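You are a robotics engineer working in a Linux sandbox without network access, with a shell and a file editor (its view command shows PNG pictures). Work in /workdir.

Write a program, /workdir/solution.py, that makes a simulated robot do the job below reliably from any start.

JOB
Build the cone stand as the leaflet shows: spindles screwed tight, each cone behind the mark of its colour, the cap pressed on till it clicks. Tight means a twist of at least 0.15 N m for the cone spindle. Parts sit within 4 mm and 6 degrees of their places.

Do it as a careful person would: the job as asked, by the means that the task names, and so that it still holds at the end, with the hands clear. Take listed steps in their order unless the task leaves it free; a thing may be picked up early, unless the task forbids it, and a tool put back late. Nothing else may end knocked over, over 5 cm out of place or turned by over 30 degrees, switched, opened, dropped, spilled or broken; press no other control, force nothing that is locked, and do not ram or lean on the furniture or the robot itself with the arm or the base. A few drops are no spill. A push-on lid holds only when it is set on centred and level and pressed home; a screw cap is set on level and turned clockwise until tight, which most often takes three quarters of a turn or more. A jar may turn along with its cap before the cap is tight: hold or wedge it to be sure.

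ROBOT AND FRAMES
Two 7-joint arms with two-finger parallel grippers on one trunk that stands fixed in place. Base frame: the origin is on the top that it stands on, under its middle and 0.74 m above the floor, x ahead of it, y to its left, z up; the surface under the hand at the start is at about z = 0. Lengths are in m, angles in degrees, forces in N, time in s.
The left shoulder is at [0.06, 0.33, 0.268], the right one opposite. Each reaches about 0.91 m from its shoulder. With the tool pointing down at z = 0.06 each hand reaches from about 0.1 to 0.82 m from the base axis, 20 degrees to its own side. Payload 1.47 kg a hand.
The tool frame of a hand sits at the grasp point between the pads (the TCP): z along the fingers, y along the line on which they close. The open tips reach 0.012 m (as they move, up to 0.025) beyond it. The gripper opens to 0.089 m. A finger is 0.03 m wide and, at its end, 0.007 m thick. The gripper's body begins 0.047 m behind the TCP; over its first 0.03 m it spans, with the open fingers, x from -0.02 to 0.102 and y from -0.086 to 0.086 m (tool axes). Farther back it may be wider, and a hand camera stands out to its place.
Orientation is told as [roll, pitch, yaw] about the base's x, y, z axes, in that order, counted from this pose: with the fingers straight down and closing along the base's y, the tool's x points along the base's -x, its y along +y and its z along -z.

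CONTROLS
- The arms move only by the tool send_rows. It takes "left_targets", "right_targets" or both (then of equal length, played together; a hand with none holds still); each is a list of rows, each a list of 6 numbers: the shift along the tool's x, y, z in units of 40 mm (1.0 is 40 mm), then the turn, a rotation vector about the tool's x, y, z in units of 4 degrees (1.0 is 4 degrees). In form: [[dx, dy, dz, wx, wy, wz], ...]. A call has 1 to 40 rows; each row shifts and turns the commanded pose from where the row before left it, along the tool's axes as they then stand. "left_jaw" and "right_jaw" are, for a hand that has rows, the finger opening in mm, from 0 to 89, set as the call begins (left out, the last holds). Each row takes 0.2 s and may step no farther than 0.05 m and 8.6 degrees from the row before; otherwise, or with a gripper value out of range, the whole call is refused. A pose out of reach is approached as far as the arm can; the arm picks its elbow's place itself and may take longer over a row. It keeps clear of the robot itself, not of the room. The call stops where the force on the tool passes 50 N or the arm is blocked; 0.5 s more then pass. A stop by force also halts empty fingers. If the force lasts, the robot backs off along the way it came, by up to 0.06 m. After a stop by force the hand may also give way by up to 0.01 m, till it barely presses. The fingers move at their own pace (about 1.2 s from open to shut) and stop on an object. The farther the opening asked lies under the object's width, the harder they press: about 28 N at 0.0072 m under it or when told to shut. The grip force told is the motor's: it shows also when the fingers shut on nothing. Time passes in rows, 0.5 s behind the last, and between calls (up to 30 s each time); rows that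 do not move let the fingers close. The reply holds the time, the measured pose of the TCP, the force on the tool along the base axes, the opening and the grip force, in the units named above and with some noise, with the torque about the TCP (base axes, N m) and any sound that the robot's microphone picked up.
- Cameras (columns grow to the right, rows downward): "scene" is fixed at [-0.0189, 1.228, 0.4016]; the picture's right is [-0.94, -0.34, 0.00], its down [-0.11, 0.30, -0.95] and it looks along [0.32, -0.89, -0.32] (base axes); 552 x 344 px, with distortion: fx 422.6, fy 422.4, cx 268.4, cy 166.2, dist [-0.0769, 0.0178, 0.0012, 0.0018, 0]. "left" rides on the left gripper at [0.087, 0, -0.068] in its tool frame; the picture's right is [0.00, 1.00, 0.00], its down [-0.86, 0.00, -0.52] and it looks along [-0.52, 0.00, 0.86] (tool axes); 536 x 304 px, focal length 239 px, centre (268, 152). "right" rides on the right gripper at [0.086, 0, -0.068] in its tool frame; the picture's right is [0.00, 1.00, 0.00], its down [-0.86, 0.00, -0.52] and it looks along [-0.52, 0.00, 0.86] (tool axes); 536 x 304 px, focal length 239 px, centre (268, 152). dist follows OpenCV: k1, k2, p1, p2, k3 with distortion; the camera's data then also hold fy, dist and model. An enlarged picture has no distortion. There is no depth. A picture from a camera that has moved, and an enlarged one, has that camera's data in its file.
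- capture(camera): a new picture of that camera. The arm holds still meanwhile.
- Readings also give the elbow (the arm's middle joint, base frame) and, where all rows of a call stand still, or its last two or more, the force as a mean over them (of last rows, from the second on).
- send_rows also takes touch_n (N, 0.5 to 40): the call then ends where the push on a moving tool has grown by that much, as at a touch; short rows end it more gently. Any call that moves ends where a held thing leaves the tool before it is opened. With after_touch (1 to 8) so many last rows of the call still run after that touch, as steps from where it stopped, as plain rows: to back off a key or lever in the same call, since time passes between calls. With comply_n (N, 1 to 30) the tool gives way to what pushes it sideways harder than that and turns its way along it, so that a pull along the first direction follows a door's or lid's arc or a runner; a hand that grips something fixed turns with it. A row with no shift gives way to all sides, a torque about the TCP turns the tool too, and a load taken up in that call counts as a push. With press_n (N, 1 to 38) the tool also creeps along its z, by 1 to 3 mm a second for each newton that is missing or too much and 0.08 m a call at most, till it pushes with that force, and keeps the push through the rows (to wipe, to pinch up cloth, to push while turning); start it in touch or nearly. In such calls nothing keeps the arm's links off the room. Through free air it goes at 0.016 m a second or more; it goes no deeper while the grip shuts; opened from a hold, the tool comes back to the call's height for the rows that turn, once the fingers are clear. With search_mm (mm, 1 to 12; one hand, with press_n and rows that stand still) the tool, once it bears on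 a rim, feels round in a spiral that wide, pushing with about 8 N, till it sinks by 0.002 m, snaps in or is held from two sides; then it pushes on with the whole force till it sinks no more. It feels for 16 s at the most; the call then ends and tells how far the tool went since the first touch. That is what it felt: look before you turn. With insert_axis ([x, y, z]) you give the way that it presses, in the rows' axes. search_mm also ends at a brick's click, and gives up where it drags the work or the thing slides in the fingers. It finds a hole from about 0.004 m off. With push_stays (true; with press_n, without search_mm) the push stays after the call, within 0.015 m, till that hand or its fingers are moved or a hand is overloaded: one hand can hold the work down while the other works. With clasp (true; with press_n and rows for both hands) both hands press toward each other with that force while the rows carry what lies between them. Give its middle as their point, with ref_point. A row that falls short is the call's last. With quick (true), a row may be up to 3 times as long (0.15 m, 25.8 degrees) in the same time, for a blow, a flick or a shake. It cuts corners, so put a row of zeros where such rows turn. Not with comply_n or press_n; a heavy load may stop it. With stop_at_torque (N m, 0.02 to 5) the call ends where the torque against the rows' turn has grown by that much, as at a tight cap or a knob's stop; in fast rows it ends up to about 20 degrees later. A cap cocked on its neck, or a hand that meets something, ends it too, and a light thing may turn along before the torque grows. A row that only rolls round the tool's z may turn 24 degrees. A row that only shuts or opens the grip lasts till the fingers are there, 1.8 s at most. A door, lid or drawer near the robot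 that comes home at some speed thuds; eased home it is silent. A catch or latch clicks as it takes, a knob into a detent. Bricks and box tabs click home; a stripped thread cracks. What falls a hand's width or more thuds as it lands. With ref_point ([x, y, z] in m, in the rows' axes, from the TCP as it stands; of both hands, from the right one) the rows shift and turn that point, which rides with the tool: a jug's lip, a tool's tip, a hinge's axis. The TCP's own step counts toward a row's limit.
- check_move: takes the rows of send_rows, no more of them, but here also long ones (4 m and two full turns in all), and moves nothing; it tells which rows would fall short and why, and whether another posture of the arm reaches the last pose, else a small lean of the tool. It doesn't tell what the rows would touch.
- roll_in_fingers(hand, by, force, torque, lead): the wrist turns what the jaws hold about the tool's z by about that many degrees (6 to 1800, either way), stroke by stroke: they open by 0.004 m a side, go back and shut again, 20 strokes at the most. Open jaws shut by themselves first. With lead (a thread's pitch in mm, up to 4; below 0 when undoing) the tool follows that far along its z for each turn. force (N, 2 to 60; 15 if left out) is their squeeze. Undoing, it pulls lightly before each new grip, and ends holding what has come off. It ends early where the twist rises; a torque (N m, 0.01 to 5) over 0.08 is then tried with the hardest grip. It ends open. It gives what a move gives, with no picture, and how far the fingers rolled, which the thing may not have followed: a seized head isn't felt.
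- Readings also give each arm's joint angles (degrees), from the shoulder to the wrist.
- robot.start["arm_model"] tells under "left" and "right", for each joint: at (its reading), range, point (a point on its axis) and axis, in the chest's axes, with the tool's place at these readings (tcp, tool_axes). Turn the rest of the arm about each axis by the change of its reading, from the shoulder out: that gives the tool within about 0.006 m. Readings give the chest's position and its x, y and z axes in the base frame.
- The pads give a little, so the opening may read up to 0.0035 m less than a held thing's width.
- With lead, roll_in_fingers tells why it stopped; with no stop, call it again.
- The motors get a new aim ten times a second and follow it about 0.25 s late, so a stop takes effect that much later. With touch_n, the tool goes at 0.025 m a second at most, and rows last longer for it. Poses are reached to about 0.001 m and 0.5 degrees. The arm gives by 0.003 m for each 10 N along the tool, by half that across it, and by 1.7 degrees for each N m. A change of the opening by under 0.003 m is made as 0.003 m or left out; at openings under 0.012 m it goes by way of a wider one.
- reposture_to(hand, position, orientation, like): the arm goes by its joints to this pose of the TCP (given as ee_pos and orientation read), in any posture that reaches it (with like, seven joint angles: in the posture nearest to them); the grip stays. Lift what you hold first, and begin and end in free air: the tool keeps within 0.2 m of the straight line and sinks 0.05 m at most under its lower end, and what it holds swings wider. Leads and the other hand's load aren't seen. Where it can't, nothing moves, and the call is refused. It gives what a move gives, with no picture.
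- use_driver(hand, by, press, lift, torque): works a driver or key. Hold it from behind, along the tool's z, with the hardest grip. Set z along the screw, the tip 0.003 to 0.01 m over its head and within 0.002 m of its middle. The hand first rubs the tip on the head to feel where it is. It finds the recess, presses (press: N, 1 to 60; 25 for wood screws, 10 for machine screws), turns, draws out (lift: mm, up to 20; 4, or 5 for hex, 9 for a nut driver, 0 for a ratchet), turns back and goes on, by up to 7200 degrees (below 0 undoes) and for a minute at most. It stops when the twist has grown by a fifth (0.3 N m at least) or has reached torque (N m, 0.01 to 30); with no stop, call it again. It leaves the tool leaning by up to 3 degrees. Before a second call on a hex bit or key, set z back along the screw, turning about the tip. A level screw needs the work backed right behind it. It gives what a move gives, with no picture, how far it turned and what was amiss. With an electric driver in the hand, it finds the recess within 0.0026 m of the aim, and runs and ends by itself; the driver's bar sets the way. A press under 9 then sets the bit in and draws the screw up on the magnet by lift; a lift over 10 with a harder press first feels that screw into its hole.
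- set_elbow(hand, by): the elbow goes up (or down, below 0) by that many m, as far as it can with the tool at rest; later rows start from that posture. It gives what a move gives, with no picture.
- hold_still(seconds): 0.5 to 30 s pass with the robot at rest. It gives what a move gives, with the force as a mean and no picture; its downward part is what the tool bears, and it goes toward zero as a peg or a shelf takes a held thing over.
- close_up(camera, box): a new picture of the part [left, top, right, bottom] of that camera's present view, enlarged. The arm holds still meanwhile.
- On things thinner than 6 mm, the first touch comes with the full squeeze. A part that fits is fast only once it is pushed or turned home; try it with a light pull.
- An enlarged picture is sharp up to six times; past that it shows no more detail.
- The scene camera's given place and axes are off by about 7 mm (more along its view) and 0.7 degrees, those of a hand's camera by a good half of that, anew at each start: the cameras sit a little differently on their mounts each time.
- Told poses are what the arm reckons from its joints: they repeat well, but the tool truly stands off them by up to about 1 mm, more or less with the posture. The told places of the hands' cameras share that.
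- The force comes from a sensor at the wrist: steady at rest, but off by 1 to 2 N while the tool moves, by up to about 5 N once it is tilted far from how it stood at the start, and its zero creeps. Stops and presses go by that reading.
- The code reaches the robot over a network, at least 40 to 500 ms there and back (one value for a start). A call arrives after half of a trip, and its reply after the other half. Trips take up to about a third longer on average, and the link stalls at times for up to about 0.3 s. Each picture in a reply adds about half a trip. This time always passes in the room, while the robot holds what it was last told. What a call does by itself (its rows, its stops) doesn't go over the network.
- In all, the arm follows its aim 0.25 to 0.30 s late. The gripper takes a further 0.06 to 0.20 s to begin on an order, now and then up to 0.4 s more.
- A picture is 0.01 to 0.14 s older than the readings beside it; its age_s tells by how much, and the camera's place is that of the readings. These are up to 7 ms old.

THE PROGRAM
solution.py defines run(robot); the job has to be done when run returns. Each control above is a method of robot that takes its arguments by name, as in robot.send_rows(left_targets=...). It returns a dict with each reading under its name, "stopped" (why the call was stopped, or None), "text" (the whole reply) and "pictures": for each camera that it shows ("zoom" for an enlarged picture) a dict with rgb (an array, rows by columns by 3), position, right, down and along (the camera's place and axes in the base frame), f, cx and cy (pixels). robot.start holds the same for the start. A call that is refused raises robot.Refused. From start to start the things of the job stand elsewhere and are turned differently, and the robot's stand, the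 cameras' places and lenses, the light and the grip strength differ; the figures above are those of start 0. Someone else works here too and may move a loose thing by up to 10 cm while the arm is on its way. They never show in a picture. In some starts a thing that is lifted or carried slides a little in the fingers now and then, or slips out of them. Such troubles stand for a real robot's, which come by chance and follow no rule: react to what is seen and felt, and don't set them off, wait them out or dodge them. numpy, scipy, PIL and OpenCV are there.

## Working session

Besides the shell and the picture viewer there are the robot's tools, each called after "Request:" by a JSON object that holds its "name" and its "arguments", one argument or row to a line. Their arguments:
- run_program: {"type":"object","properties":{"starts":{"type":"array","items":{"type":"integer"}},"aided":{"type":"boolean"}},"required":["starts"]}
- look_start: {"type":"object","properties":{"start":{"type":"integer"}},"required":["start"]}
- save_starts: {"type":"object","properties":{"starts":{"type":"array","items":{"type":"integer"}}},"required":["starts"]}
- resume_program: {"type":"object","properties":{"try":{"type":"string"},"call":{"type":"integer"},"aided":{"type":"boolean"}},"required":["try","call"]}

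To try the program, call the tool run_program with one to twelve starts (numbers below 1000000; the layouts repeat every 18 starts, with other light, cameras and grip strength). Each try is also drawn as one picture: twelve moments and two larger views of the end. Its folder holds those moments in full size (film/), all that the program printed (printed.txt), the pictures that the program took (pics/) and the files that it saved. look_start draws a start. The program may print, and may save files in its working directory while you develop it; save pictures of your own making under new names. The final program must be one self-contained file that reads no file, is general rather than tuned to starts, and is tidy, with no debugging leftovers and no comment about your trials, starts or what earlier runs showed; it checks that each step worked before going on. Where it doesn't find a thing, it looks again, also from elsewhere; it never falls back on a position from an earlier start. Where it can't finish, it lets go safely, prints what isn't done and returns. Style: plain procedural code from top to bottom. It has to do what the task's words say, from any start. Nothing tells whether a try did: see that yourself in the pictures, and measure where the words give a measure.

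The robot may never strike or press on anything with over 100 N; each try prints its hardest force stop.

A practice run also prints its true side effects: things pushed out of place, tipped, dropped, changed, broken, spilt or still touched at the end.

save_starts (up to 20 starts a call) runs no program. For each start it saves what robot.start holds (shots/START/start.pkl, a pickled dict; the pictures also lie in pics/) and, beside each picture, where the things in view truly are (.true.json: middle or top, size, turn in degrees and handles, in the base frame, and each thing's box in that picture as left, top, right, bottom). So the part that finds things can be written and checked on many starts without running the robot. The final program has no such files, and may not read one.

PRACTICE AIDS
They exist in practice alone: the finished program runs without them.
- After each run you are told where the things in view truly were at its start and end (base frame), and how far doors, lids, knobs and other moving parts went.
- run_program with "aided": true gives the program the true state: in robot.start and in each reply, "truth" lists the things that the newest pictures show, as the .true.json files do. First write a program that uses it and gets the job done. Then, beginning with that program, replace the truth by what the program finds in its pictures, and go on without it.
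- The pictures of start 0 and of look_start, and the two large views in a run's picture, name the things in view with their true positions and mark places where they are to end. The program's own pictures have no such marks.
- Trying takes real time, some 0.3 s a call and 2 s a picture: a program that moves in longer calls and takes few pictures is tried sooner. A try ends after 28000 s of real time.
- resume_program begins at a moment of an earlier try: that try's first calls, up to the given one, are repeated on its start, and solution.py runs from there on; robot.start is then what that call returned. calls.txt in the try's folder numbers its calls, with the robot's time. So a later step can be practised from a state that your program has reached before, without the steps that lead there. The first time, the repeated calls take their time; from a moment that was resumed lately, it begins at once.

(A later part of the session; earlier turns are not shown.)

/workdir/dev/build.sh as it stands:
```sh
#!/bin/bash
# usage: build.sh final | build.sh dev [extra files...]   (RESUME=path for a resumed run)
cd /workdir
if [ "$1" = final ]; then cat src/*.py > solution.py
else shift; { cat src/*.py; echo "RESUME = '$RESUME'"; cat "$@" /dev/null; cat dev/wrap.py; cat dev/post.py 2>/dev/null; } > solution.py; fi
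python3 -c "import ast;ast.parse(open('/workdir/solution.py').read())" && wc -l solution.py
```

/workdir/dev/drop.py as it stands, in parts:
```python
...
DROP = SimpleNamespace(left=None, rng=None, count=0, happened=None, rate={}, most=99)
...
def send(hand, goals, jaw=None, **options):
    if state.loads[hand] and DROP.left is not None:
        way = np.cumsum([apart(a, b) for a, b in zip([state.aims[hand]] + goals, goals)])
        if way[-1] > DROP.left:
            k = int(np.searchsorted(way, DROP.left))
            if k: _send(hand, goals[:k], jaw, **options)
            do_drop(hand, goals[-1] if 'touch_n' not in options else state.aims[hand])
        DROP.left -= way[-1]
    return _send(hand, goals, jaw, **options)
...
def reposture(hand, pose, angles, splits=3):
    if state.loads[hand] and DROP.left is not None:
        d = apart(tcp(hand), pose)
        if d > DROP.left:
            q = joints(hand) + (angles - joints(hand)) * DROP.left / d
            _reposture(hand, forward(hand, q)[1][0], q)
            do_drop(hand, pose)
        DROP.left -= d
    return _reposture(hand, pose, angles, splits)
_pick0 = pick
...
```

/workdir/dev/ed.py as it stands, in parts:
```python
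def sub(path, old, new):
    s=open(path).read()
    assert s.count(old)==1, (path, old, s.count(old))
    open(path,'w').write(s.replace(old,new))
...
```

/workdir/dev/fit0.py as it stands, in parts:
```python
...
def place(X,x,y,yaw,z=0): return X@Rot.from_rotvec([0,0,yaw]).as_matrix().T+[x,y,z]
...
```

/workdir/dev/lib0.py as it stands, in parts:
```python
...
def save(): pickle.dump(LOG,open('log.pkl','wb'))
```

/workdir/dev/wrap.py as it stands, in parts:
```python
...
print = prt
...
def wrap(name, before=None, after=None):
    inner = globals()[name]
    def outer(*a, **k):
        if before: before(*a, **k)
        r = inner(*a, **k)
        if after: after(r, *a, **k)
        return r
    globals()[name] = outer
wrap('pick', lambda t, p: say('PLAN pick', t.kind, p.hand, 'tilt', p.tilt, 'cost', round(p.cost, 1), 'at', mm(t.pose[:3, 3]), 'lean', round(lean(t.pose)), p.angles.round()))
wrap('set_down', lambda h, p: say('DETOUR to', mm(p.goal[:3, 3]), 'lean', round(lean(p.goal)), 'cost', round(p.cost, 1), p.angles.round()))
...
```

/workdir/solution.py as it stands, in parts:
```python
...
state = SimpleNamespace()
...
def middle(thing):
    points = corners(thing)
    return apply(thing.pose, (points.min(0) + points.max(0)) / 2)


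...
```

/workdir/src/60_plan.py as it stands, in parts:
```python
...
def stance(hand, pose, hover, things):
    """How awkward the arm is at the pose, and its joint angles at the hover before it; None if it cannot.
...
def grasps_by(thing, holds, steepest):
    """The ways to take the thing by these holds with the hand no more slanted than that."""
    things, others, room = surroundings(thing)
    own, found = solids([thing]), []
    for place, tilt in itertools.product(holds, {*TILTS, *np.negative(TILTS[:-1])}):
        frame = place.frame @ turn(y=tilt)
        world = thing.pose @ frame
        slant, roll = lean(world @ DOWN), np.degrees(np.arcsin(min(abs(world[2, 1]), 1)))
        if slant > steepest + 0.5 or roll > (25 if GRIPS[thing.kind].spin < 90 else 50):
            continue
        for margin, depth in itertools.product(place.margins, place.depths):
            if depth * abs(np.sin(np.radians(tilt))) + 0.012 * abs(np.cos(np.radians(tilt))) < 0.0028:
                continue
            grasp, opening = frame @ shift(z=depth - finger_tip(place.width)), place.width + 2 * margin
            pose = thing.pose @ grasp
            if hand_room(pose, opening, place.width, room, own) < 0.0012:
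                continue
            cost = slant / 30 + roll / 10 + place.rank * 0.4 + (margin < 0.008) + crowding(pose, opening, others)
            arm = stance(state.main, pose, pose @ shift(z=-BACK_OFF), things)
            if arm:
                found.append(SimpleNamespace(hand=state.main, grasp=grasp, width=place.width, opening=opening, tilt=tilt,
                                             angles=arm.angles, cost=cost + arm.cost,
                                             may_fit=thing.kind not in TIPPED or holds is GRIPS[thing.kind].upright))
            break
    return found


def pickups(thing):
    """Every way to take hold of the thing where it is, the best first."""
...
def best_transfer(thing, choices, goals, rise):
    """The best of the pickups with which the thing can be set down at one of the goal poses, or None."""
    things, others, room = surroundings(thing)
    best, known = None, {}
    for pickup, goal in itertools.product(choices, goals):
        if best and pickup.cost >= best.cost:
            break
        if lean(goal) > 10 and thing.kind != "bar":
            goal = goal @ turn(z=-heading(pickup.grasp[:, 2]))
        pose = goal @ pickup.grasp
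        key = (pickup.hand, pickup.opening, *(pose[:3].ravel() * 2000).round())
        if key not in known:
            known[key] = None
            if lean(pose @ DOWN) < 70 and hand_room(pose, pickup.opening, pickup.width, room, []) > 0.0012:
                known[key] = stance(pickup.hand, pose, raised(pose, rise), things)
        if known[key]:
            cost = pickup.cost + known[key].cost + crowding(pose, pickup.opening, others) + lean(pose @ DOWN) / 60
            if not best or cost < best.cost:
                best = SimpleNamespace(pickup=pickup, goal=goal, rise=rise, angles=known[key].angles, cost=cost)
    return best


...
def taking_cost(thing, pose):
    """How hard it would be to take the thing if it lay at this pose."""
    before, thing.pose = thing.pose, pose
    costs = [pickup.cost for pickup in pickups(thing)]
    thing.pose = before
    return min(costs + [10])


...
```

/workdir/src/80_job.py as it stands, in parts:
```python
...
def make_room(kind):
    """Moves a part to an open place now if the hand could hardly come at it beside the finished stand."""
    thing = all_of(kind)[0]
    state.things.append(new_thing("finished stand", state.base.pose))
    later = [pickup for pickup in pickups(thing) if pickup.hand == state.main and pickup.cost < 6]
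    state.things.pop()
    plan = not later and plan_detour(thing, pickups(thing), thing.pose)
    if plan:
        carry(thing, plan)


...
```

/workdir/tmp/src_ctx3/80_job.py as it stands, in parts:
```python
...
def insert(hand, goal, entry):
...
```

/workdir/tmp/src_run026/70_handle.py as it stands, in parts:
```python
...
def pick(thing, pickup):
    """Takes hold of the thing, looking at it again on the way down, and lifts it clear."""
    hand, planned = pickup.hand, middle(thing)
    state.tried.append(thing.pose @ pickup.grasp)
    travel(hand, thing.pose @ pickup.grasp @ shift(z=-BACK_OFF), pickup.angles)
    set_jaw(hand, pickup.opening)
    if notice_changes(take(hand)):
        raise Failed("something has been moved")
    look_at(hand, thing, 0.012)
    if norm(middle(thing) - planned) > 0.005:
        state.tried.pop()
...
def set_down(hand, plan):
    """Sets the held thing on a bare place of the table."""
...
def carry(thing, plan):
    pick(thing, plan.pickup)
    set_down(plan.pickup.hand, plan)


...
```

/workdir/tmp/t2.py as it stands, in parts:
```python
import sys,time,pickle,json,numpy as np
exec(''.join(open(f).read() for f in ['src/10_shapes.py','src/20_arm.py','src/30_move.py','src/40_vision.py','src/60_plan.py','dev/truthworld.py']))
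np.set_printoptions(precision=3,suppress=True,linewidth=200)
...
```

```bash
cd /workdir && grep -n "pickup.hand\|\.hand\b" src/6*.py src/7*.py src/8*.py | cut -c1-160; cat > tmp/e1.py <<'EOF'
import sys; sys.path.insert(0,'dev')
from ed import *
sub('src/60_plan.py','''                found.append(SimpleNamespace(hand=state.main, grasp=grasp, width=place.width, opening=opening, tilt=tilt,
''','''                found.append(SimpleNamespace(grasp=grasp, width=place.width, opening=opening, tilt=tilt,
''')
sub('src/60_plan.py','key = (pickup.hand, pickup.opening,','key = (pickup.opening,')
sub('src/60_plan.py','stance(pickup.hand, pose,','stance(state.main, pose,')
sub('src/70_handle.py','hand, planned = pickup.hand, middle(thing)','hand, planned = state.main, middle(thing)')
sub('src/70_handle.py','set_down(plan.pickup.hand, plan)','set_down(state.main, plan)')
sub('src/80_job.py','''    later = [pickup for pickup in pickups(thing) if pickup.hand == state.main and pickup.cost < 6]
    state.things.pop()
    plan = not later and plan_detour''','''    is_easy_later = taking_cost(thing, thing.pose) < 6
    state.things.pop()
    plan = not is_easy_later and plan_detour''')
sub('dev/wrap.py',"t.kind, p.hand, 'tilt'","t.kind, state.main, 'tilt'")
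sub('dev/drop.py',"        DROP.left -= way[-1]","        if DROP.left is not None: DROP.left -= way[-1]")
sub('dev/drop.py',"        DROP.left -= d\n","        if DROP.left is not None: DROP.left -= d\n")
EOF
python3 tmp/e1.py; grep -n "\.hand\b" src/6*.py src/7*.py src/8*.py; awk 'length>120{print FILENAME": "FNR}' src/*.py; dev/build.sh final; python3 - <<'EOF'
import ast,re
s=open('/workdir/solution.py').read();t=ast.parse(s)
names=[n.name for n in t.body if isinstance(n,(ast.FunctionDef,ast.ClassDef))]
for n in t.body:
    if isinstance(n,ast.Assign):
        for x in ast.walk(n.targets[0]):
            if isinstance(x,ast.Name): names.append(x.id)
print('unused',[n for n in names if len(re.findall(r'\b'+n+r'\b',s))<2]); print('dups',[n for n in set(names) if names.count(n)>1])
EOF
(timeout 500 python3 tmp/dry.py "[8]" > tmp/h1.txt 2>&1 & timeout 500 python3 tmp/dry.py "[17]" > tmp/h2.txt 2>&1; wait); cat tmp/h1.txt tmp/h2.txt | cut -c1-150
```

```text
src/60_plan.py:145:        key = (pickup.hand, pickup.opening, *(pose[:3].ravel() * 2000).round())
src/60_plan.py:149:                known[key] = stance(pickup.hand, pose, raised(pose, rise), things)
src/70_handle.py:16:    hand, planned = pickup.hand, middle(thing)
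src/70_handle.py:133:    set_down(plan.pickup.hand, plan)
src/80_job.py:49:    later = [pickup for pickup in pickups(thing) if pickup.hand == state.main and pickup.cost < 6]
2357 solution.py
unused ['run']
dups []
layout 8 idle at [-81.3 498.5 650. ]
Trouble: no clear way for the right hand.
Trouble: no clear way for the right hand.
      narrow 17.0 [ 605.3 -279.8  331.4]
      narrow 14.4 [436.2 136.7 262.3]
      narrow 23.8 [ 228.5 -331.9  149.9]
      narrow 27.0 [ 245.  -200.5  166.2]
   knurl tilt 30 cost 3.7 [ 1.7  9.6 28.8] [ -56.   31.   95.  137.   -7.   65. -120.]
   pick spindle tilt -105 cost 0.9 [-13. -34.  -1. 166.   3.  58.  15.]
   detour spindle 94 [121.6 108. ] 5.6
   pick spindle tilt -55 cost 2.8 [   8.   41.   54.  108.    1.   67. -120.]
   knurl tilt 30 cost 3.4 [-9.1 -3.3 28.8] [ 22. -41.  46. 161.   4.  68. 123.]
      narrow 20.6 [225.  -65.  315.3]
      narrow 26.7 [ 225.  -150.   375.9]
      narrow 23.9 [ 225.  -131.7  380.3]
   end [ 135.4 -536.7  650. ] time 84
layout 17 idle at [ 135.  -536.8  650. ]
      narrow 26.8 [232.1 310.9 147.5]
      narrow 23.2 [174.4 289.8 143.2]
      narrow 23.2 [174.7 392.6 159.5]
   knurl tilt 30 cost 3.6 [-7.4 -6.2 28.8] [ -29.  -38.  -49.  160.   -2.   63. -117.]
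   pick spindle tilt -65 cost 3.0 [ -2. -33.  65. 158.   3.  47. 105.]
      narrow 22.1 [245.9 204.7 107.6]
      narrow 27.9 [231.8 296.3 143.7]
   knurl tilt 30 cost 3.7 [ 9.1  3.3 28.8] [ -0. -34.  38. 159.   1.  72. 138.]
      narrow 24.8 [225.  485.  315.3]
   pick bar tilt -20 cost 4.3 [ 30. -55.  37. 172.  43.  80.  24.]
      narrow 23.2 [225.  413.2 379.5]
   end [135.  536.6 650. ] time 64
```

```bash
cd /workdir && wc -l solution.py && cp solution.py tmp/solution_before.py && dev/build.sh final && cmp solution.py tmp/solution_before.py && echo same && python -c "import ast;ast.parse(open('solution.py').read());print('ok')" && grep -n "open(\|truth\|pickle\|imwrite\|np.save" solution.py | head; ls runs | tail -3; df -h . | tail -1
```

```text
2357 solution.py
2357 solution.py
same
ok
027_start157
027_start159
027_start160
/dev/vda        252G   18G   64G  22% /
```

Request:
{"name": "run_program", "arguments": {
  "starts": [1008,1009,1010,1011,1012,1013,1014,1015,1016,1017,1018,1019],
  "aided": false
}}

```text
start 1008: the program ran to its end; ended at 854 s after 528 calls; force stops 0; side effects: none; picture: runs/028_start1008/film.png
truly, at the start (base frame, m): cone dish middle [0.206, 0.694, 0.007], turned -67.0 degrees; thread cone middle [0.378, 0.373, 0.084], turned 3.0 degrees; cone dish middle [0.384, 0.706, 0.007], turned 2.0 degrees; thread cone middle [0.402, 0.495, 0.084], turned 12.0 degrees; lower pole middle [0.385, 0.275, 0.087], turned -90.0 degrees; upper pole middle [0.385, 0.185, 0.094], turned -90.0 degrees; thread guide bar middle [0.231, 0.037, 0.008], turned -13.0 degrees; cone spindle middle [0.326, 0.293, 0.048], turned 1.0 degrees; cone spindle middle [0.274, 0.195, 0.048], turned -2.0 degrees; pole cap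 middle [0.16, 0.202, 0.009], turned 53.0 degrees; base foam middle [0.29, -0.145, 0.012], turned 0.0 degrees; latex layer middle [0.29, -0.233, 0.012], turned 0.0 degrees; cone stand base middle [0.225, 0.4, 0.026], turned -90.0 degrees; pocket spring middle [0.355, -0.324, 0.05], turned 70.0 degrees; leaflet middle [0.62, 0.361, 0.133], turned -89.0 degrees
truly, at the end (base frame, m): cone dish middle [0.224, 0.315, 0.025], turned -169.0 degrees; thread cone middle [0.225, 0.487, 0.105], turned 36.0 degrees; cone dish middle [0.224, 0.486, 0.025], turned 2.0 degrees; thread cone middle [0.225, 0.314, 0.105], turned -23.0 degrees; lower pole middle [0.224, 0.4, 0.093], turned -90.0 degrees; upper pole middle [0.225, 0.4, 0.222], turned 0.0 degrees; thread guide bar middle [0.225, 0.4, 0.288], turned 89.0 degrees; pole cap middle [0.225, 0.4, 0.305], turned -173.0 degrees
The spindle is tight at 0.22 N m.
The spindle is tight at 0.21 N m.
Trouble: something has been moved.
Trouble: the upper pole has slid between the fingers, or its place has shifted.

start 1009: the program ran to its end; ended at 901 s after 507 calls; force stops 0; side effects: none; picture: runs/028_start1009/film.png
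truly, at the start (base frame, m): cone dish middle [0.12, 0.804, 0.007], turned -10.0 degrees; thread cone middle [0.363, 0.428, 0.084], turned 1.0 degrees; cone dish middle [0.325, 0.795, 0.007], turned 176.0 degrees; thread cone middle [0.388, 0.586, 0.084], turned 14.0 degrees; lower pole middle [0.385, 0.325, 0.087], turned -90.0 degrees; upper pole middle [0.385, 0.235, 0.094], turned -90.0 degrees; thread guide bar middle [0.376, 0.093, 0.008], turned 3.0 degrees; cone spindle middle [0.27, 0.245, 0.048], turned 20.0 degrees; cone spindle middle [0.33, 0.259, 0.01], turned -102.0 degrees; base foam middle [0.29, -0.095, 0.012], turned 0.0 degrees; cone stand base middle [0.225, 0.45, 0.026], turned -90.0 degrees; latex layer middle [0.29, -0.183, 0.012], turned 0.0 degrees; leaflet middle [0.591, 0.408, 0.133], turned -93.0 degrees; pocket spring middle [0.355, -0.274, 0.05], turned 70.0 degrees
truly, at the end (base frame, m): cone dish middle [0.224, 0.535, 0.025], turned -54.0 degrees; thread cone middle [0.227, 0.535, 0.105], turned 28.0 degrees; cone dish middle [0.224, 0.365, 0.025], turned 164.0 degrees; thread cone middle [0.225, 0.365, 0.105], turned -19.0 degrees; lower pole middle [0.225, 0.45, 0.093], turned 0.0 degrees; upper pole middle [0.226, 0.45, 0.222], turned -91.0 degrees; thread guide bar middle [0.226, 0.45, 0.288], turned 89.0 degrees; pole cap middle [0.226, 0.45, 0.305], turned 49.0 degrees
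The spindle is tight at 0.27 N m.
The spindle is tight at 0.25 N m.
Trouble: the cap has slid between the fingers, or its place has shifted.
Trouble: the cap has slid between the fingers, or its place has shifted.

start 1010: the program ran to its end; ended at 878 s after 498 calls; force stops 0; side effects: none; picture: runs/028_start1010/film.png
truly, at the start (base frame, m): cone dish middle [0.201, 0.721, 0.007], turned -110.0 degrees; thread cone middle [0.403, 0.454, 0.084], turned 22.0 degrees; cone dish middle [0.395, 0.803, 0.007], turned -17.0 degrees; thread cone middle [0.367, 0.621, 0.084], turned 83.0 degrees; lower pole middle [0.385, 0.325, 0.087], turned -90.0 degrees; upper pole middle [0.385, 0.235, 0.094], turned -90.0 degrees; thread guide bar middle [0.297, 0.119, 0.008], turned 5.0 degrees; cone spindle middle [0.235, 0.254, 0.048], turned 2.0 degrees; cone spindle middle [0.281, 0.253, 0.048], turned -7.0 degrees; leaflet middle [0.601, 0.446, 0.133], turned -85.0 degrees; base foam middle [0.29, -0.095, 0.012], turned 0.0 degrees; cone stand base middle [0.225, 0.45, 0.026], turned -90.0 degrees; latex layer middle [0.29, -0.183, 0.012], turned 0.0 degrees; pocket spring middle [0.355, -0.274, 0.05], turned 70.0 degrees
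truly, at the end (base frame, m): cone dish middle [0.224, 0.364, 0.025], turned -173.0 degrees; thread cone middle [0.225, 0.536, 0.105], turned 53.0 degrees; cone dish middle [0.224, 0.536, 0.025], turned -17.0 degrees; thread cone middle [0.226, 0.365, 0.105], turned 53.0 degrees; lower pole middle [0.225, 0.45, 0.093], turned 0.0 degrees; upper pole middle [0.225, 0.45, 0.222], turned -90.0 degrees; thread guide bar middle [0.224, 0.45, 0.288], turned 90.0 degrees; pole cap middle [0.225, 0.45, 0.305], turned -4.0 degrees
The spindle is tight at 0.26 N m.
The spindle is tight at 0.24 N m.
Trouble: the cap has slid between the fingers, or its place has shifted.
Trouble: the cap has slid between the fingers, or its place has shifted.

start 1011: the program ran to its end; ended at 930 s after 570 calls; force stops 0; side effects: none; picture: runs/028_start1011/film.png
truly, at the start (base frame, m): cone dish middle [0.015, 0.574, 0.007], turned -55.0 degrees; thread cone middle [0.369, 0.407, 0.084], turned -77.0 degrees; cone dish middle [0.283, 0.777, 0.007], turned 18.0 degrees; thread cone middle [0.381, 0.547, 0.084], turned 26.0 degrees; lower pole middle [0.385, 0.325, 0.087], turned -90.0 degrees; upper pole middle [0.385, 0.235, 0.094], turned -90.0 degrees; thread guide bar middle [0.244, 0.079, 0.008], turned 134.0 degrees; cone spindle middle [0.199, 0.198, 0.048], turned 3.0 degrees; cone spindle middle [0.314, 0.221, 0.01], turned -95.0 degrees; pole cap middle [0.235, 0.247, 0.009], turned 19.0 degrees; leaflet middle [0.599, 0.476, 0.133], turned -81.0 degrees; cone stand base middle [0.225, 0.45, 0.026], turned -90.0 degrees; base foam middle [0.29, -0.095, 0.012], turned 0.0 degrees; latex layer middle [0.29, -0.183, 0.012], turned 0.0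 degrees; pocket spring middle [0.355, -0.274, 0.05], turned 70.0 degrees
truly, at the end (base frame, m): cone dish middle [0.224, 0.365, 0.025], turned -97.0 degrees; thread cone middle [0.225, 0.537, 0.105], turned -45.0 degrees; cone dish middle [0.224, 0.535, 0.025], turned 1.0 degrees; thread cone middle [0.225, 0.365, 0.105], turned -12.0 degrees; lower pole middle [0.225, 0.45, 0.093], turned 1.0 degrees; upper pole middle [0.225, 0.45, 0.222], turned 1.0 degrees; thread guide bar middle [0.225, 0.45, 0.288], turned -90.0 degrees; pole cap middle [0.225, 0.45, 0.305], turned 129.0 degrees
The spindle is tight at 0.25 N m.
The spindle is tight at 0.23 N m.
Trouble: the upper pole slipped out of the fingers.

start 1012: the program ran to its end; ended at 900 s after 460 calls; force stops 0; side effects: none; picture: runs/028_start1012/film.png
truly, at the start (base frame, m): cone dish middle [0.216, 0.791, 0.007], turned 8.0 degrees; thread cone middle [0.385, 0.415, 0.084], turned 38.0 degrees; cone dish middle [0.384, 0.72, 0.007], turned 150.0 degrees; thread cone middle [0.402, 0.562, 0.084], turned -81.0 degrees; lower pole middle [0.385, 0.325, 0.087], turned -90.0 degrees; upper pole middle [0.385, 0.235, 0.094], turned -90.0 degrees; thread guide bar middle [0.305, 0.039, 0.008], turned -37.0 degrees; cone spindle middle [0.254, 0.219, 0.048], turned 9.0 degrees; cone spindle middle [0.323, 0.267, 0.048], turned -4.0 degrees; pole cap middle [0.185, 0.227, 0.009], turned -168.0 degrees; leaflet middle [0.587, 0.448, 0.133], turned -93.0 degrees; cone stand base middle [0.225, 0.45, 0.026], turned -90.0 degrees; base foam middle [0.29, -0.095, 0.012], turned 0.0 degrees; latex layer middle [0.29, -0.183, 0.012], turned 0.0 degrees; pocket spring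 middle [0.355, -0.274, 0.05], turned 70.0 degrees
truly, at the end (base frame, m): cone dish middle [0.225, 0.535, 0.025], turned -18.0 degrees; thread cone middle [0.226, 0.536, 0.105], turned 70.0 degrees; cone dish middle [0.225, 0.364, 0.025], turned 148.0 degrees; thread cone middle [0.226, 0.365, 0.105], turned -100.0 degrees; lower pole middle [0.225, 0.45, 0.093], turned 0.0 degrees; upper pole middle [0.225, 0.45, 0.222], turned -91.0 degrees; thread guide bar middle [0.226, 0.45, 0.288], turned 89.0 degrees; pole cap middle [0.225, 0.45, 0.305], turned -46.0 degrees
The spindle is tight at 0.24 N m.
The spindle is tight at 0.27 N m.

start 1013: the program ran to its end; ended at 1073 s after 568 calls; force stops 0; side effects: none; picture: runs/028_start1013/film.png
truly, at the start (base frame, m): cone dish middle [0.22, 0.649, 0.007], turned 81.0 degrees; thread cone middle [0.359, 0.376, 0.084], turned 3.0 degrees; cone dish middle [0.384, 0.732, 0.007], turned -24.0 degrees; thread cone middle [0.377, 0.525, 0.084], turned 21.0 degrees; lower pole middle [0.385, 0.275, 0.087], turned -90.0 degrees; upper pole middle [0.385, 0.185, 0.094], turned -90.0 degrees; thread guide bar middle [0.239, 0.03, 0.008], turned -126.0 degrees; cone spindle middle [0.267, 0.187, 0.048], turned 29.0 degrees; cone spindle middle [0.337, 0.203, 0.01], turned -80.0 degrees; leaflet middle [0.599, 0.371, 0.133], turned -99.0 degrees; base foam middle [0.29, -0.145, 0.012], turned 0.0 degrees; cone stand base middle [0.225, 0.4, 0.026], turned -90.0 degrees; latex layer middle [0.29, -0.233, 0.012], turned 0.0 degrees; pocket spring middle [0.355, -0.324, 0.05], turned 70.0 degrees
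truly, at the end (base frame, m): cone dish middle [0.224, 0.315, 0.025], turned -8.0 degrees; thread cone middle [0.225, 0.486, 0.105], turned 40.0 degrees; cone dish middle [0.225, 0.486, 0.025], turned -17.0 degrees; thread cone middle [0.226, 0.315, 0.105], turned -17.0 degrees; lower pole middle [0.225, 0.4, 0.093], turned -90.0 degrees; upper pole middle [0.225, 0.4, 0.222], turned -90.0 degrees; thread guide bar middle [0.226, 0.4, 0.288], turned 89.0 degrees; pole cap middle [0.225, 0.4, 0.305], turned 83.0 degrees
The spindle is tight at 0.25 N m.
The spindle is tight at 0.29 N m.
Trouble: the cap has slid between the fingers, or its place has shifted.
Trouble: the cap has slid between the fingers, or its place has shifted.

start 1014: the program ran to its end; ended at 1003 s after 492 calls; force stops 0; side effects: none; picture: runs/028_start1014/film.png
truly, at the start (base frame, m): cone dish middle [0.11, 0.703, 0.007], turned 90.0 degrees; thread cone middle [0.4, 0.445, 0.084], turned -11.0 degrees; cone dish middle [0.347, 0.737, 0.007], turned 13.0 degrees; thread cone middle [0.417, 0.579, 0.084], turned 90.0 degrees; lower pole middle [0.385, 0.325, 0.087], turned -90.0 degrees; upper pole middle [0.385, 0.235, 0.094], turned -90.0 degrees; thread guide bar middle [0.21, 0.086, 0.008], turned -124.0 degrees; cone spindle middle [0.248, 0.243, 0.01], turned -87.0 degrees; cone spindle middle [0.322, 0.243, 0.048], turned 1.0 degrees; pole cap middle [0.19, 0.264, 0.009], turned 12.0 degrees; leaflet middle [0.607, 0.425, 0.133], turned -85.0 degrees; base foam middle [0.29, -0.095, 0.012], turned 0.0 degrees; cone stand base middle [0.225, 0.45, 0.026], turned -90.0 degrees; latex layer middle [0.29, -0.183, 0.012], turned 0.0 degrees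; pocket spring middle [0.355, -0.274, 0.05], turned 70.0 degrees
truly, at the end (base frame, m): cone dish middle [0.224, 0.364, 0.025], turned 21.0 degrees; thread cone middle [0.225, 0.536, 0.105], turned 24.0 degrees; cone dish middle [0.224, 0.535, 0.025], turned 11.0 degrees; thread cone middle [0.225, 0.365, 0.105], turned 69.0 degrees; lower pole middle [0.225, 0.45, 0.093], turned 0.0 degrees; upper pole middle [0.225, 0.45, 0.222], turned -91.0 degrees; thread guide bar middle [0.225, 0.45, 0.288], turned 89.0 degrees; pole cap middle [0.225, 0.45, 0.305], turned 164.0 degrees
The spindle is tight at 0.30 N m.
Trouble: the spindle has shifted.
The spindle is tight at 0.27 N m.

start 1015: the program ran to its end; ended at 956 s after 528 calls; force stops 0; side effects: none; picture: runs/028_start1015/film.png
truly, at the start (base frame, m): cone dish middle [0.167, 0.726, 0.007], turned -118.0 degrees; thread cone middle [0.387, 0.422, 0.084], turned 3.0 degrees; cone dish middle [0.351, 0.765, 0.007], turned 136.0 degrees; thread cone middle [0.378, 0.567, 0.084], turned 22.0 degrees; lower pole middle [0.385, 0.325, 0.087], turned -90.0 degrees; upper pole middle [0.385, 0.235, 0.094], turned -90.0 degrees; thread guide bar middle [0.288, 0.095, 0.008], turned 35.0 degrees; cone spindle middle [0.242, 0.254, 0.01], turned -150.0 degrees; cone spindle middle [0.303, 0.247, 0.048], turned 7.0 degrees; leaflet middle [0.583, 0.397, 0.133], turned -91.0 degrees; cone stand base middle [0.225, 0.45, 0.026], turned -90.0 degrees; base foam middle [0.29, -0.095, 0.012], turned 0.0 degrees; latex layer middle [0.29, -0.183, 0.012], turned 0.0 degrees; pocket spring middle [0.355, -0.274, 0.05], turned 70.0 degrees
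truly, at the end (base frame, m): cone dish middle [0.225, 0.365, 0.025], turned -142.0 degrees; thread cone middle [0.226, 0.535, 0.105], turned 28.0 degrees; cone dish middle [0.225, 0.535, 0.025], turned 137.0 degrees; thread cone middle [0.225, 0.365, 0.105], turned -4.0 degrees; lower pole middle [0.225, 0.45, 0.093], turned 0.0 degrees; upper pole middle [0.226, 0.45, 0.222], turned -91.0 degrees; thread guide bar middle [0.226, 0.45, 0.288], turned 89.0 degrees; pole cap middle [0.226, 0.45, 0.305], turned 145.0 degrees
The spindle is tight at 0.26 N m.
The spindle is tight at 0.25 N m.

start 1016: the program ran to its end; ended at 1122 s after 688 calls; force stops 0; side effects: none; picture: runs/028_start1016/film.png
truly, at the start (base frame, m): cone dish middle [0.155, 0.216, 0.007], turned -88.0 degrees; thread cone middle [0.407, -0.18, 0.084], turned -14.0 degrees; cone dish middle [0.399, 0.136, 0.007], turned -99.0 degrees; thread cone middle [0.407, -0.04, 0.084], turned -163.0 degrees; lower pole middle [0.385, -0.275, 0.087], turned -90.0 degrees; upper pole middle [0.385, -0.365, 0.094], turned -90.0 degrees; thread guide bar middle [0.186, -0.532, 0.008], turned 34.0 degrees; cone spindle middle [0.254, -0.362, 0.01], turned 149.0 degrees; cone spindle middle [0.205, -0.414, 0.048], turned 22.0 degrees; pole cap middle [0.109, -0.258, 0.009], turned 29.0 degrees; leaflet middle [0.603, -0.12, 0.133], turned -95.0 degrees; base foam middle [0.29, -0.695, 0.012], turned 0.0 degrees; latex layer middle [0.29, -0.783, 0.012], turned 0.0 degrees; cone stand base middle [0.225, -0.15, 0.026], turned -90.0 degrees; pocket spring middle [0.355, -0.874, 0.05], turned 70.0 degrees
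truly, at the end (base frame, m): cone dish middle [0.225, -0.065, 0.025], turned -87.0 degrees; thread cone middle [0.226, -0.063, 0.105], turned -2.0 degrees; cone dish middle [0.225, -0.235, 0.025], turned -128.0 degrees; thread cone middle [0.227, -0.235, 0.105], turned -172.0 degrees; lower pole middle [0.226, -0.15, 0.093], turned 0.0 degrees; upper pole middle [0.226, -0.149, 0.222], turned 0.0 degrees; thread guide bar middle [0.226, -0.149, 0.288], turned -90.0 degrees; pole cap middle [0.226, -0.149, 0.305], turned 69.0 degrees
Trouble: the right hand did not get where it should (out of reach).
Trouble: the right hand did not get where it should (out of reach).
Trouble: no clear way for the right hand.
Trouble: the right hand did not get where it should (out of reach).
Trouble: no clear way for the right hand.
Trouble: the right hand did not get where it should (out of reach).
Trouble: the right hand did not get where it should (out of reach).
The spindle is tight at 0.24 N m.
The spindle is tight at 0.25 N m.
Trouble: the red cone is not where it was.

start 1017: the program ran to its end; ended at 936 s after 532 calls; force stops 0; side effects: none; picture: runs/028_start1017/film.png
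truly, at the start (base frame, m): cone dish middle [0.208, 0.749, 0.007], turned -112.0 degrees; thread cone middle [0.359, 0.389, 0.084], turned 3.0 degrees; cone dish middle [0.409, 0.737, 0.007], turned -56.0 degrees; thread cone middle [0.418, 0.532, 0.084], turned -178.0 degrees; lower pole middle [0.385, 0.275, 0.087], turned -90.0 degrees; upper pole middle [0.385, 0.185, 0.094], turned -90.0 degrees; thread guide bar middle [0.14, 0.026, 0.008], turned 51.0 degrees; cone spindle middle [0.277, 0.175, 0.01], turned 169.0 degrees; leaflet middle [0.604, 0.403, 0.133], turned -93.0 degrees; cone stand base middle [0.225, 0.4, 0.026], turned -90.0 degrees; base foam middle [0.29, -0.145, 0.012], turned 0.0 degrees; latex layer middle [0.29, -0.233, 0.012], turned 0.0 degrees; pocket spring middle [0.355, -0.324, 0.05], turned 70.0 degrees
truly, at the end (base frame, m): cone dish middle [0.225, 0.315, 0.025], turned 148.0 degrees; thread cone middle [0.225, 0.486, 0.105], turned 46.0 degrees; cone dish middle [0.225, 0.486, 0.025], turned -47.0 degrees; thread cone middle [0.225, 0.315, 0.105], turned 128.0 degrees; lower pole middle [0.225, 0.4, 0.093], turned -90.0 degrees; upper pole middle [0.225, 0.4, 0.222], turned -90.0 degrees; thread guide bar middle [0.225, 0.4, 0.288], turned -91.0 degrees; pole cap middle [0.225, 0.4, 0.305], turned 148.0 degrees
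The spindle is tight at 0.23 N m.
The spindle is tight at 0.23 N m.

start 1018: the program ran to its end; ended at 910 s after 517 calls; force stops 0; side effects: none; picture: runs/028_start1018/film.png
truly, at the start (base frame, m): cone dish middle [0.09, 0.084, 0.007], turned -130.0 degrees; thread cone middle [0.393, -0.065, 0.084], turned 41.0 degrees; cone dish middle [0.219, 0.199, 0.007], turned 170.0 degrees; thread cone middle [0.301, 0.03, 0.084], turned 65.0 degrees; lower pole middle [0.467, -0.134, 0.087], turned -45.0 degrees; upper pole middle [0.53, -0.198, 0.094], turned -45.0 degrees; thread guide bar middle [0.596, -0.335, 0.008], turned 55.0 degrees; cone spindle middle [0.423, -0.273, 0.01], turned -102.0 degrees; cone spindle middle [0.495, -0.251, 0.01], turned -41.0 degrees; pole cap middle [0.288, -0.386, 0.009], turned 27.0 degrees; leaflet middle [0.549, 0.066, 0.133], turned -48.0 degrees; base foam middle [0.696, -0.499, 0.012], turned 45.0 degrees; cone stand base middle [0.265, -0.159, 0.026], turned -45.0 degrees; latex layer middle [0.759, -0.561, 0.012], turned 45.0 degrees
truly, at the end (base frame, m): cone dish middle [0.205, -0.098, 0.025], turned -111.0 degrees; thread cone middle [0.205, -0.098, 0.105], turned 55.0 degrees; cone dish middle [0.325, -0.22, 0.025], turned 113.0 degrees; thread cone middle [0.326, -0.219, 0.105], turned 13.0 degrees; lower pole middle [0.265, -0.159, 0.093], turned -135.0 degrees; upper pole middle [0.265, -0.159, 0.222], turned -46.0 degrees; thread guide bar middle [0.265, -0.159, 0.288], turned -46.0 degrees; pole cap middle [0.265, -0.159, 0.305], turned -10.0 degrees
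The spindle is tight at 0.25 N m.
The spindle is tight at 0.24 N m.

start 1019: the program ran to its end; ended at 1056 s after 571 calls; force stops 0; side effects: none; picture: runs/028_start1019/film.png
truly, at the start (base frame, m): cone dish middle [0.09, 0.726, 0.007], turned 168.0 degrees; thread cone middle [0.365, 0.38, 0.084], turned 83.0 degrees; cone dish middle [0.388, 0.767, 0.007], turned 84.0 degrees; thread cone middle [0.389, 0.56, 0.084], turned 46.0 degrees; lower pole middle [0.385, 0.275, 0.087], turned -90.0 degrees; upper pole middle [0.385, 0.185, 0.094], turned -90.0 degrees; thread guide bar middle [0.442, 0.149, 0.008], turned 84.0 degrees; cone spindle middle [0.235, 0.21, 0.048], turned 33.0 degrees; cone spindle middle [0.201, 0.116, 0.01], turned -161.0 degrees; pole cap middle [0.147, 0.213, 0.009], turned -22.0 degrees; leaflet middle [0.586, 0.389, 0.133], turned -91.0 degrees; cone stand base middle [0.225, 0.4, 0.026], turned -90.0 degrees; base foam middle [0.29, -0.145, 0.012], turned 0.0 degrees; latex layer middle [0.29, -0.233, 0.012], turned 0.0 degrees; pocket spring middle [0.355, -0.324, 0.05], turned 70.0 degrees
truly, at the end (base frame, m): cone dish middle [0.225, 0.315, 0.025], turned 57.0 degrees; thread cone middle [0.225, 0.486, 0.105], turned 127.0 degrees; cone dish middle [0.224, 0.486, 0.025], turned 94.0 degrees; thread cone middle [0.225, 0.316, 0.105], turned 13.0 degrees; lower pole middle [0.225, 0.4, 0.093], turned -90.0 degrees; upper pole middle [0.225, 0.4, 0.222], turned 0.0 degrees; thread guide bar middle [0.225, 0.4, 0.288], turned -90.0 degrees; pole cap middle [0.225, 0.4, 0.305], turned 132.0 degrees
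Trouble: the dish is not where it was.
The spindle is tight at 0.22 N m.
The spindle is tight at 0.32 N m.
Trouble: the upper pole has slid between the fingers, or its place has shifted.
Trouble: the upper pole has slid between the fingers, or its place has shifted.
```

```bash
cd /workdir && ls runs/028_start1008 runs/028_start1008/film | head -40; for d in runs/028_start*; do echo "$d: $(grep -ci click $d/calls.txt) clicks-in-calls; $(tail -1 $d/printed.txt | cut -c1-100)"; done; tail -12 runs/028_start1008/calls.txt | cut -c1-220
```

```text
runs/028_start1008:
calls.txt
film
film.png
pics
printed.txt
solution.py

runs/028_start1008/film:
00_0s.png
01_23s.png
02_47s.png
03_119s.png
04_161s.png
05_201s.png
06_258s.png
07_324s.png
08_402s.png
09_556s.png
10_694s.png
11_854s.png
runs/028_start1008: 0 clicks-in-calls; Trouble: the upper pole has slid between the fingers, or its place has shifted.
runs/028_start1009: 0 clicks-in-calls; Trouble: the cap has slid between the fingers, or its place has shifted.
runs/028_start1010: 0 clicks-in-calls; Trouble: the cap has slid between the fingers, or its place has shifted.
runs/028_start1011: 0 clicks-in-calls; Trouble: the upper pole slipped out of the fingers.
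runs/028_start1012: 0 clicks-in-calls; The spindle is tight at 0.27 N m.
runs/028_start1013: 0 clicks-in-calls; Trouble: the cap has slid between the fingers, or its place has shifted.
runs/028_start1014: 0 clicks-in-calls; The spindle is tight at 0.27 N m.
runs/028_start1015: 0 clicks-in-calls; The spindle is tight at 0.25 N m.
runs/028_start1016: 0 clicks-in-calls; Trouble: the red cone is not where it was.
runs/028_start1017: 0 clicks-in-calls; The spindle is tight at 0.23 N m.
runs/028_start1018: 0 clicks-in-calls; The spindle is tight at 0.24 N m.
runs/028_start1019: 0 clicks-in-calls; Trouble: the upper pole has slid between the fingers, or its place has shifted.
509 841.9 s reposture_to
510 842.8 s send_rows
511 842.9 s capture
512 844.4 s reposture_to
513 845.2 s send_rows
514 845.3 s capture
515 846.8 s reposture_to
516 848.2 s reposture_to
517 849.1 s send_rows
518 849.2 s capture
519 852.2 s send_rows
520 854.3 s send_rows
```

View /workdir/runs/028_start1008/film.png

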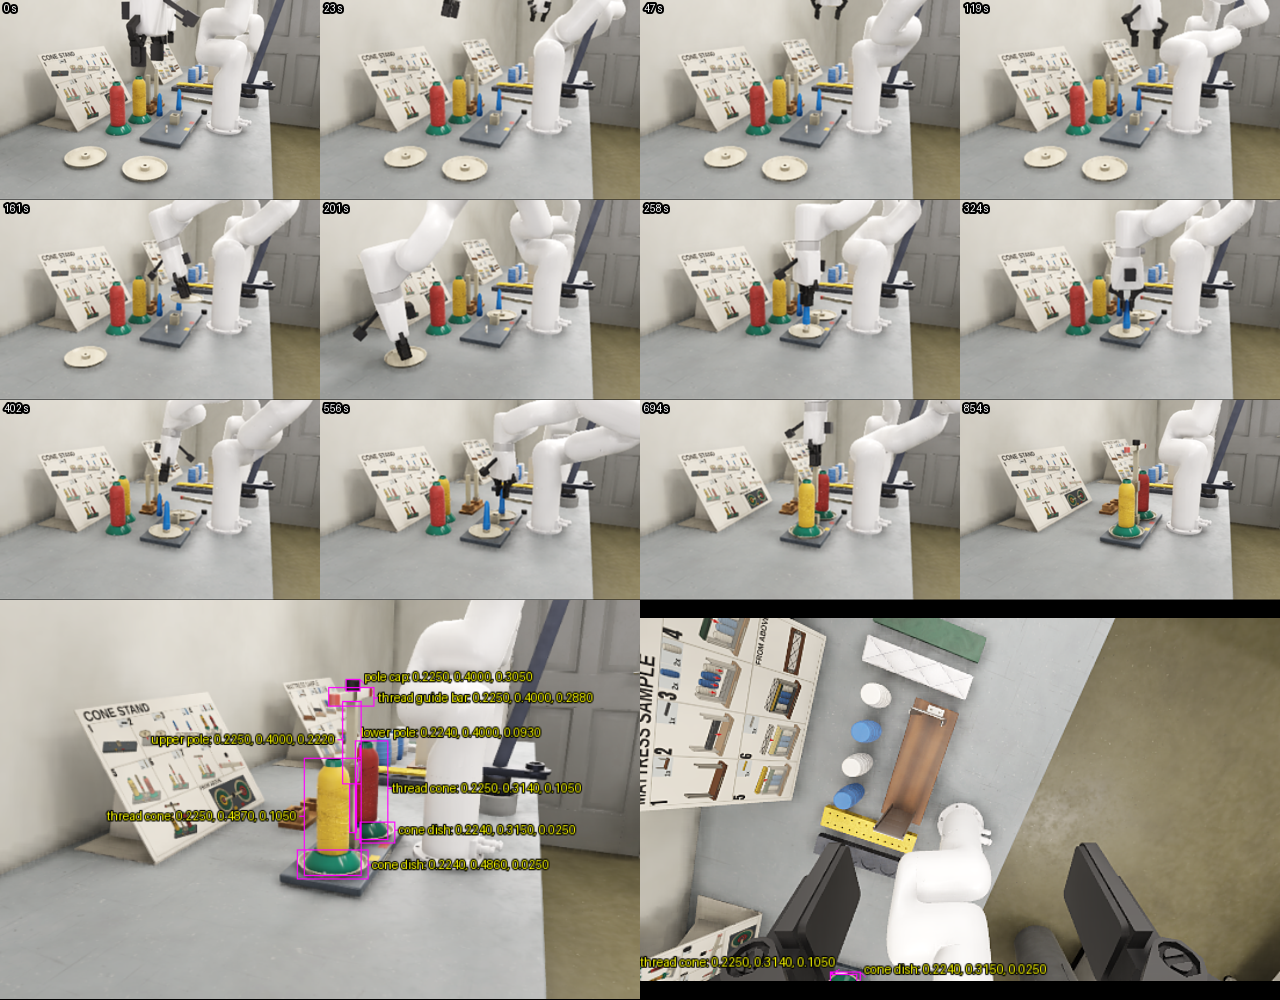

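```bash
cd /workdir && cat > tmp/endm.py <<'E'
import sys,glob,os
from PIL import Image, ImageDraw
dirs=sorted(glob.glob(sys.argv[1]))
tiles=[]
for d in dirs:
    f=sorted(glob.glob(d+'/film/*.png'))[-1]
    im=Image.open(f).convert('RGB')
    w,h=im.size
    c=im.crop((int(w*0.25),int(h*0.1),int(w*0.8),int(h*0.85))).resize((420,358),Image.LANCZOS)
    ImageDraw.Draw(c).text((4,4),os.path.basename(d),fill=(255,0,0))
    tiles.append(c)
n=len(tiles);cols=4;rows=(n+cols-1)//cols
M=Image.new('RGB',(420*cols,358*rows))
for i,t in enumerate(tiles):M.paste(t,(420*(i%cols),358*(i//cols)))
M.save(sys.argv[2])
E
python tmp/endm.py 'runs/028_start*' tmp/end028.png; grep -n -i "click" solution.py | cut -c1-170; ls runs/028_start1008/pics | tail -8
```

```text
2218:def has_clicked():
2220:    return any("snap" in line or "click" in line for line in sounds)
2224:    """Pushes down millimetre by millimetre, up to that force. A click marks the thing as done."""
2228:        thing.done |= has_clicked()
2245:    """Presses on the cap with the shut fingertips till it clicks."""
2257:        raise Failed("no click was heard")
563_zoom.json
563_zoom.png
566_left.json
566_left.png
569_left.json
569_left.png
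573_left.json
573_left.png
```

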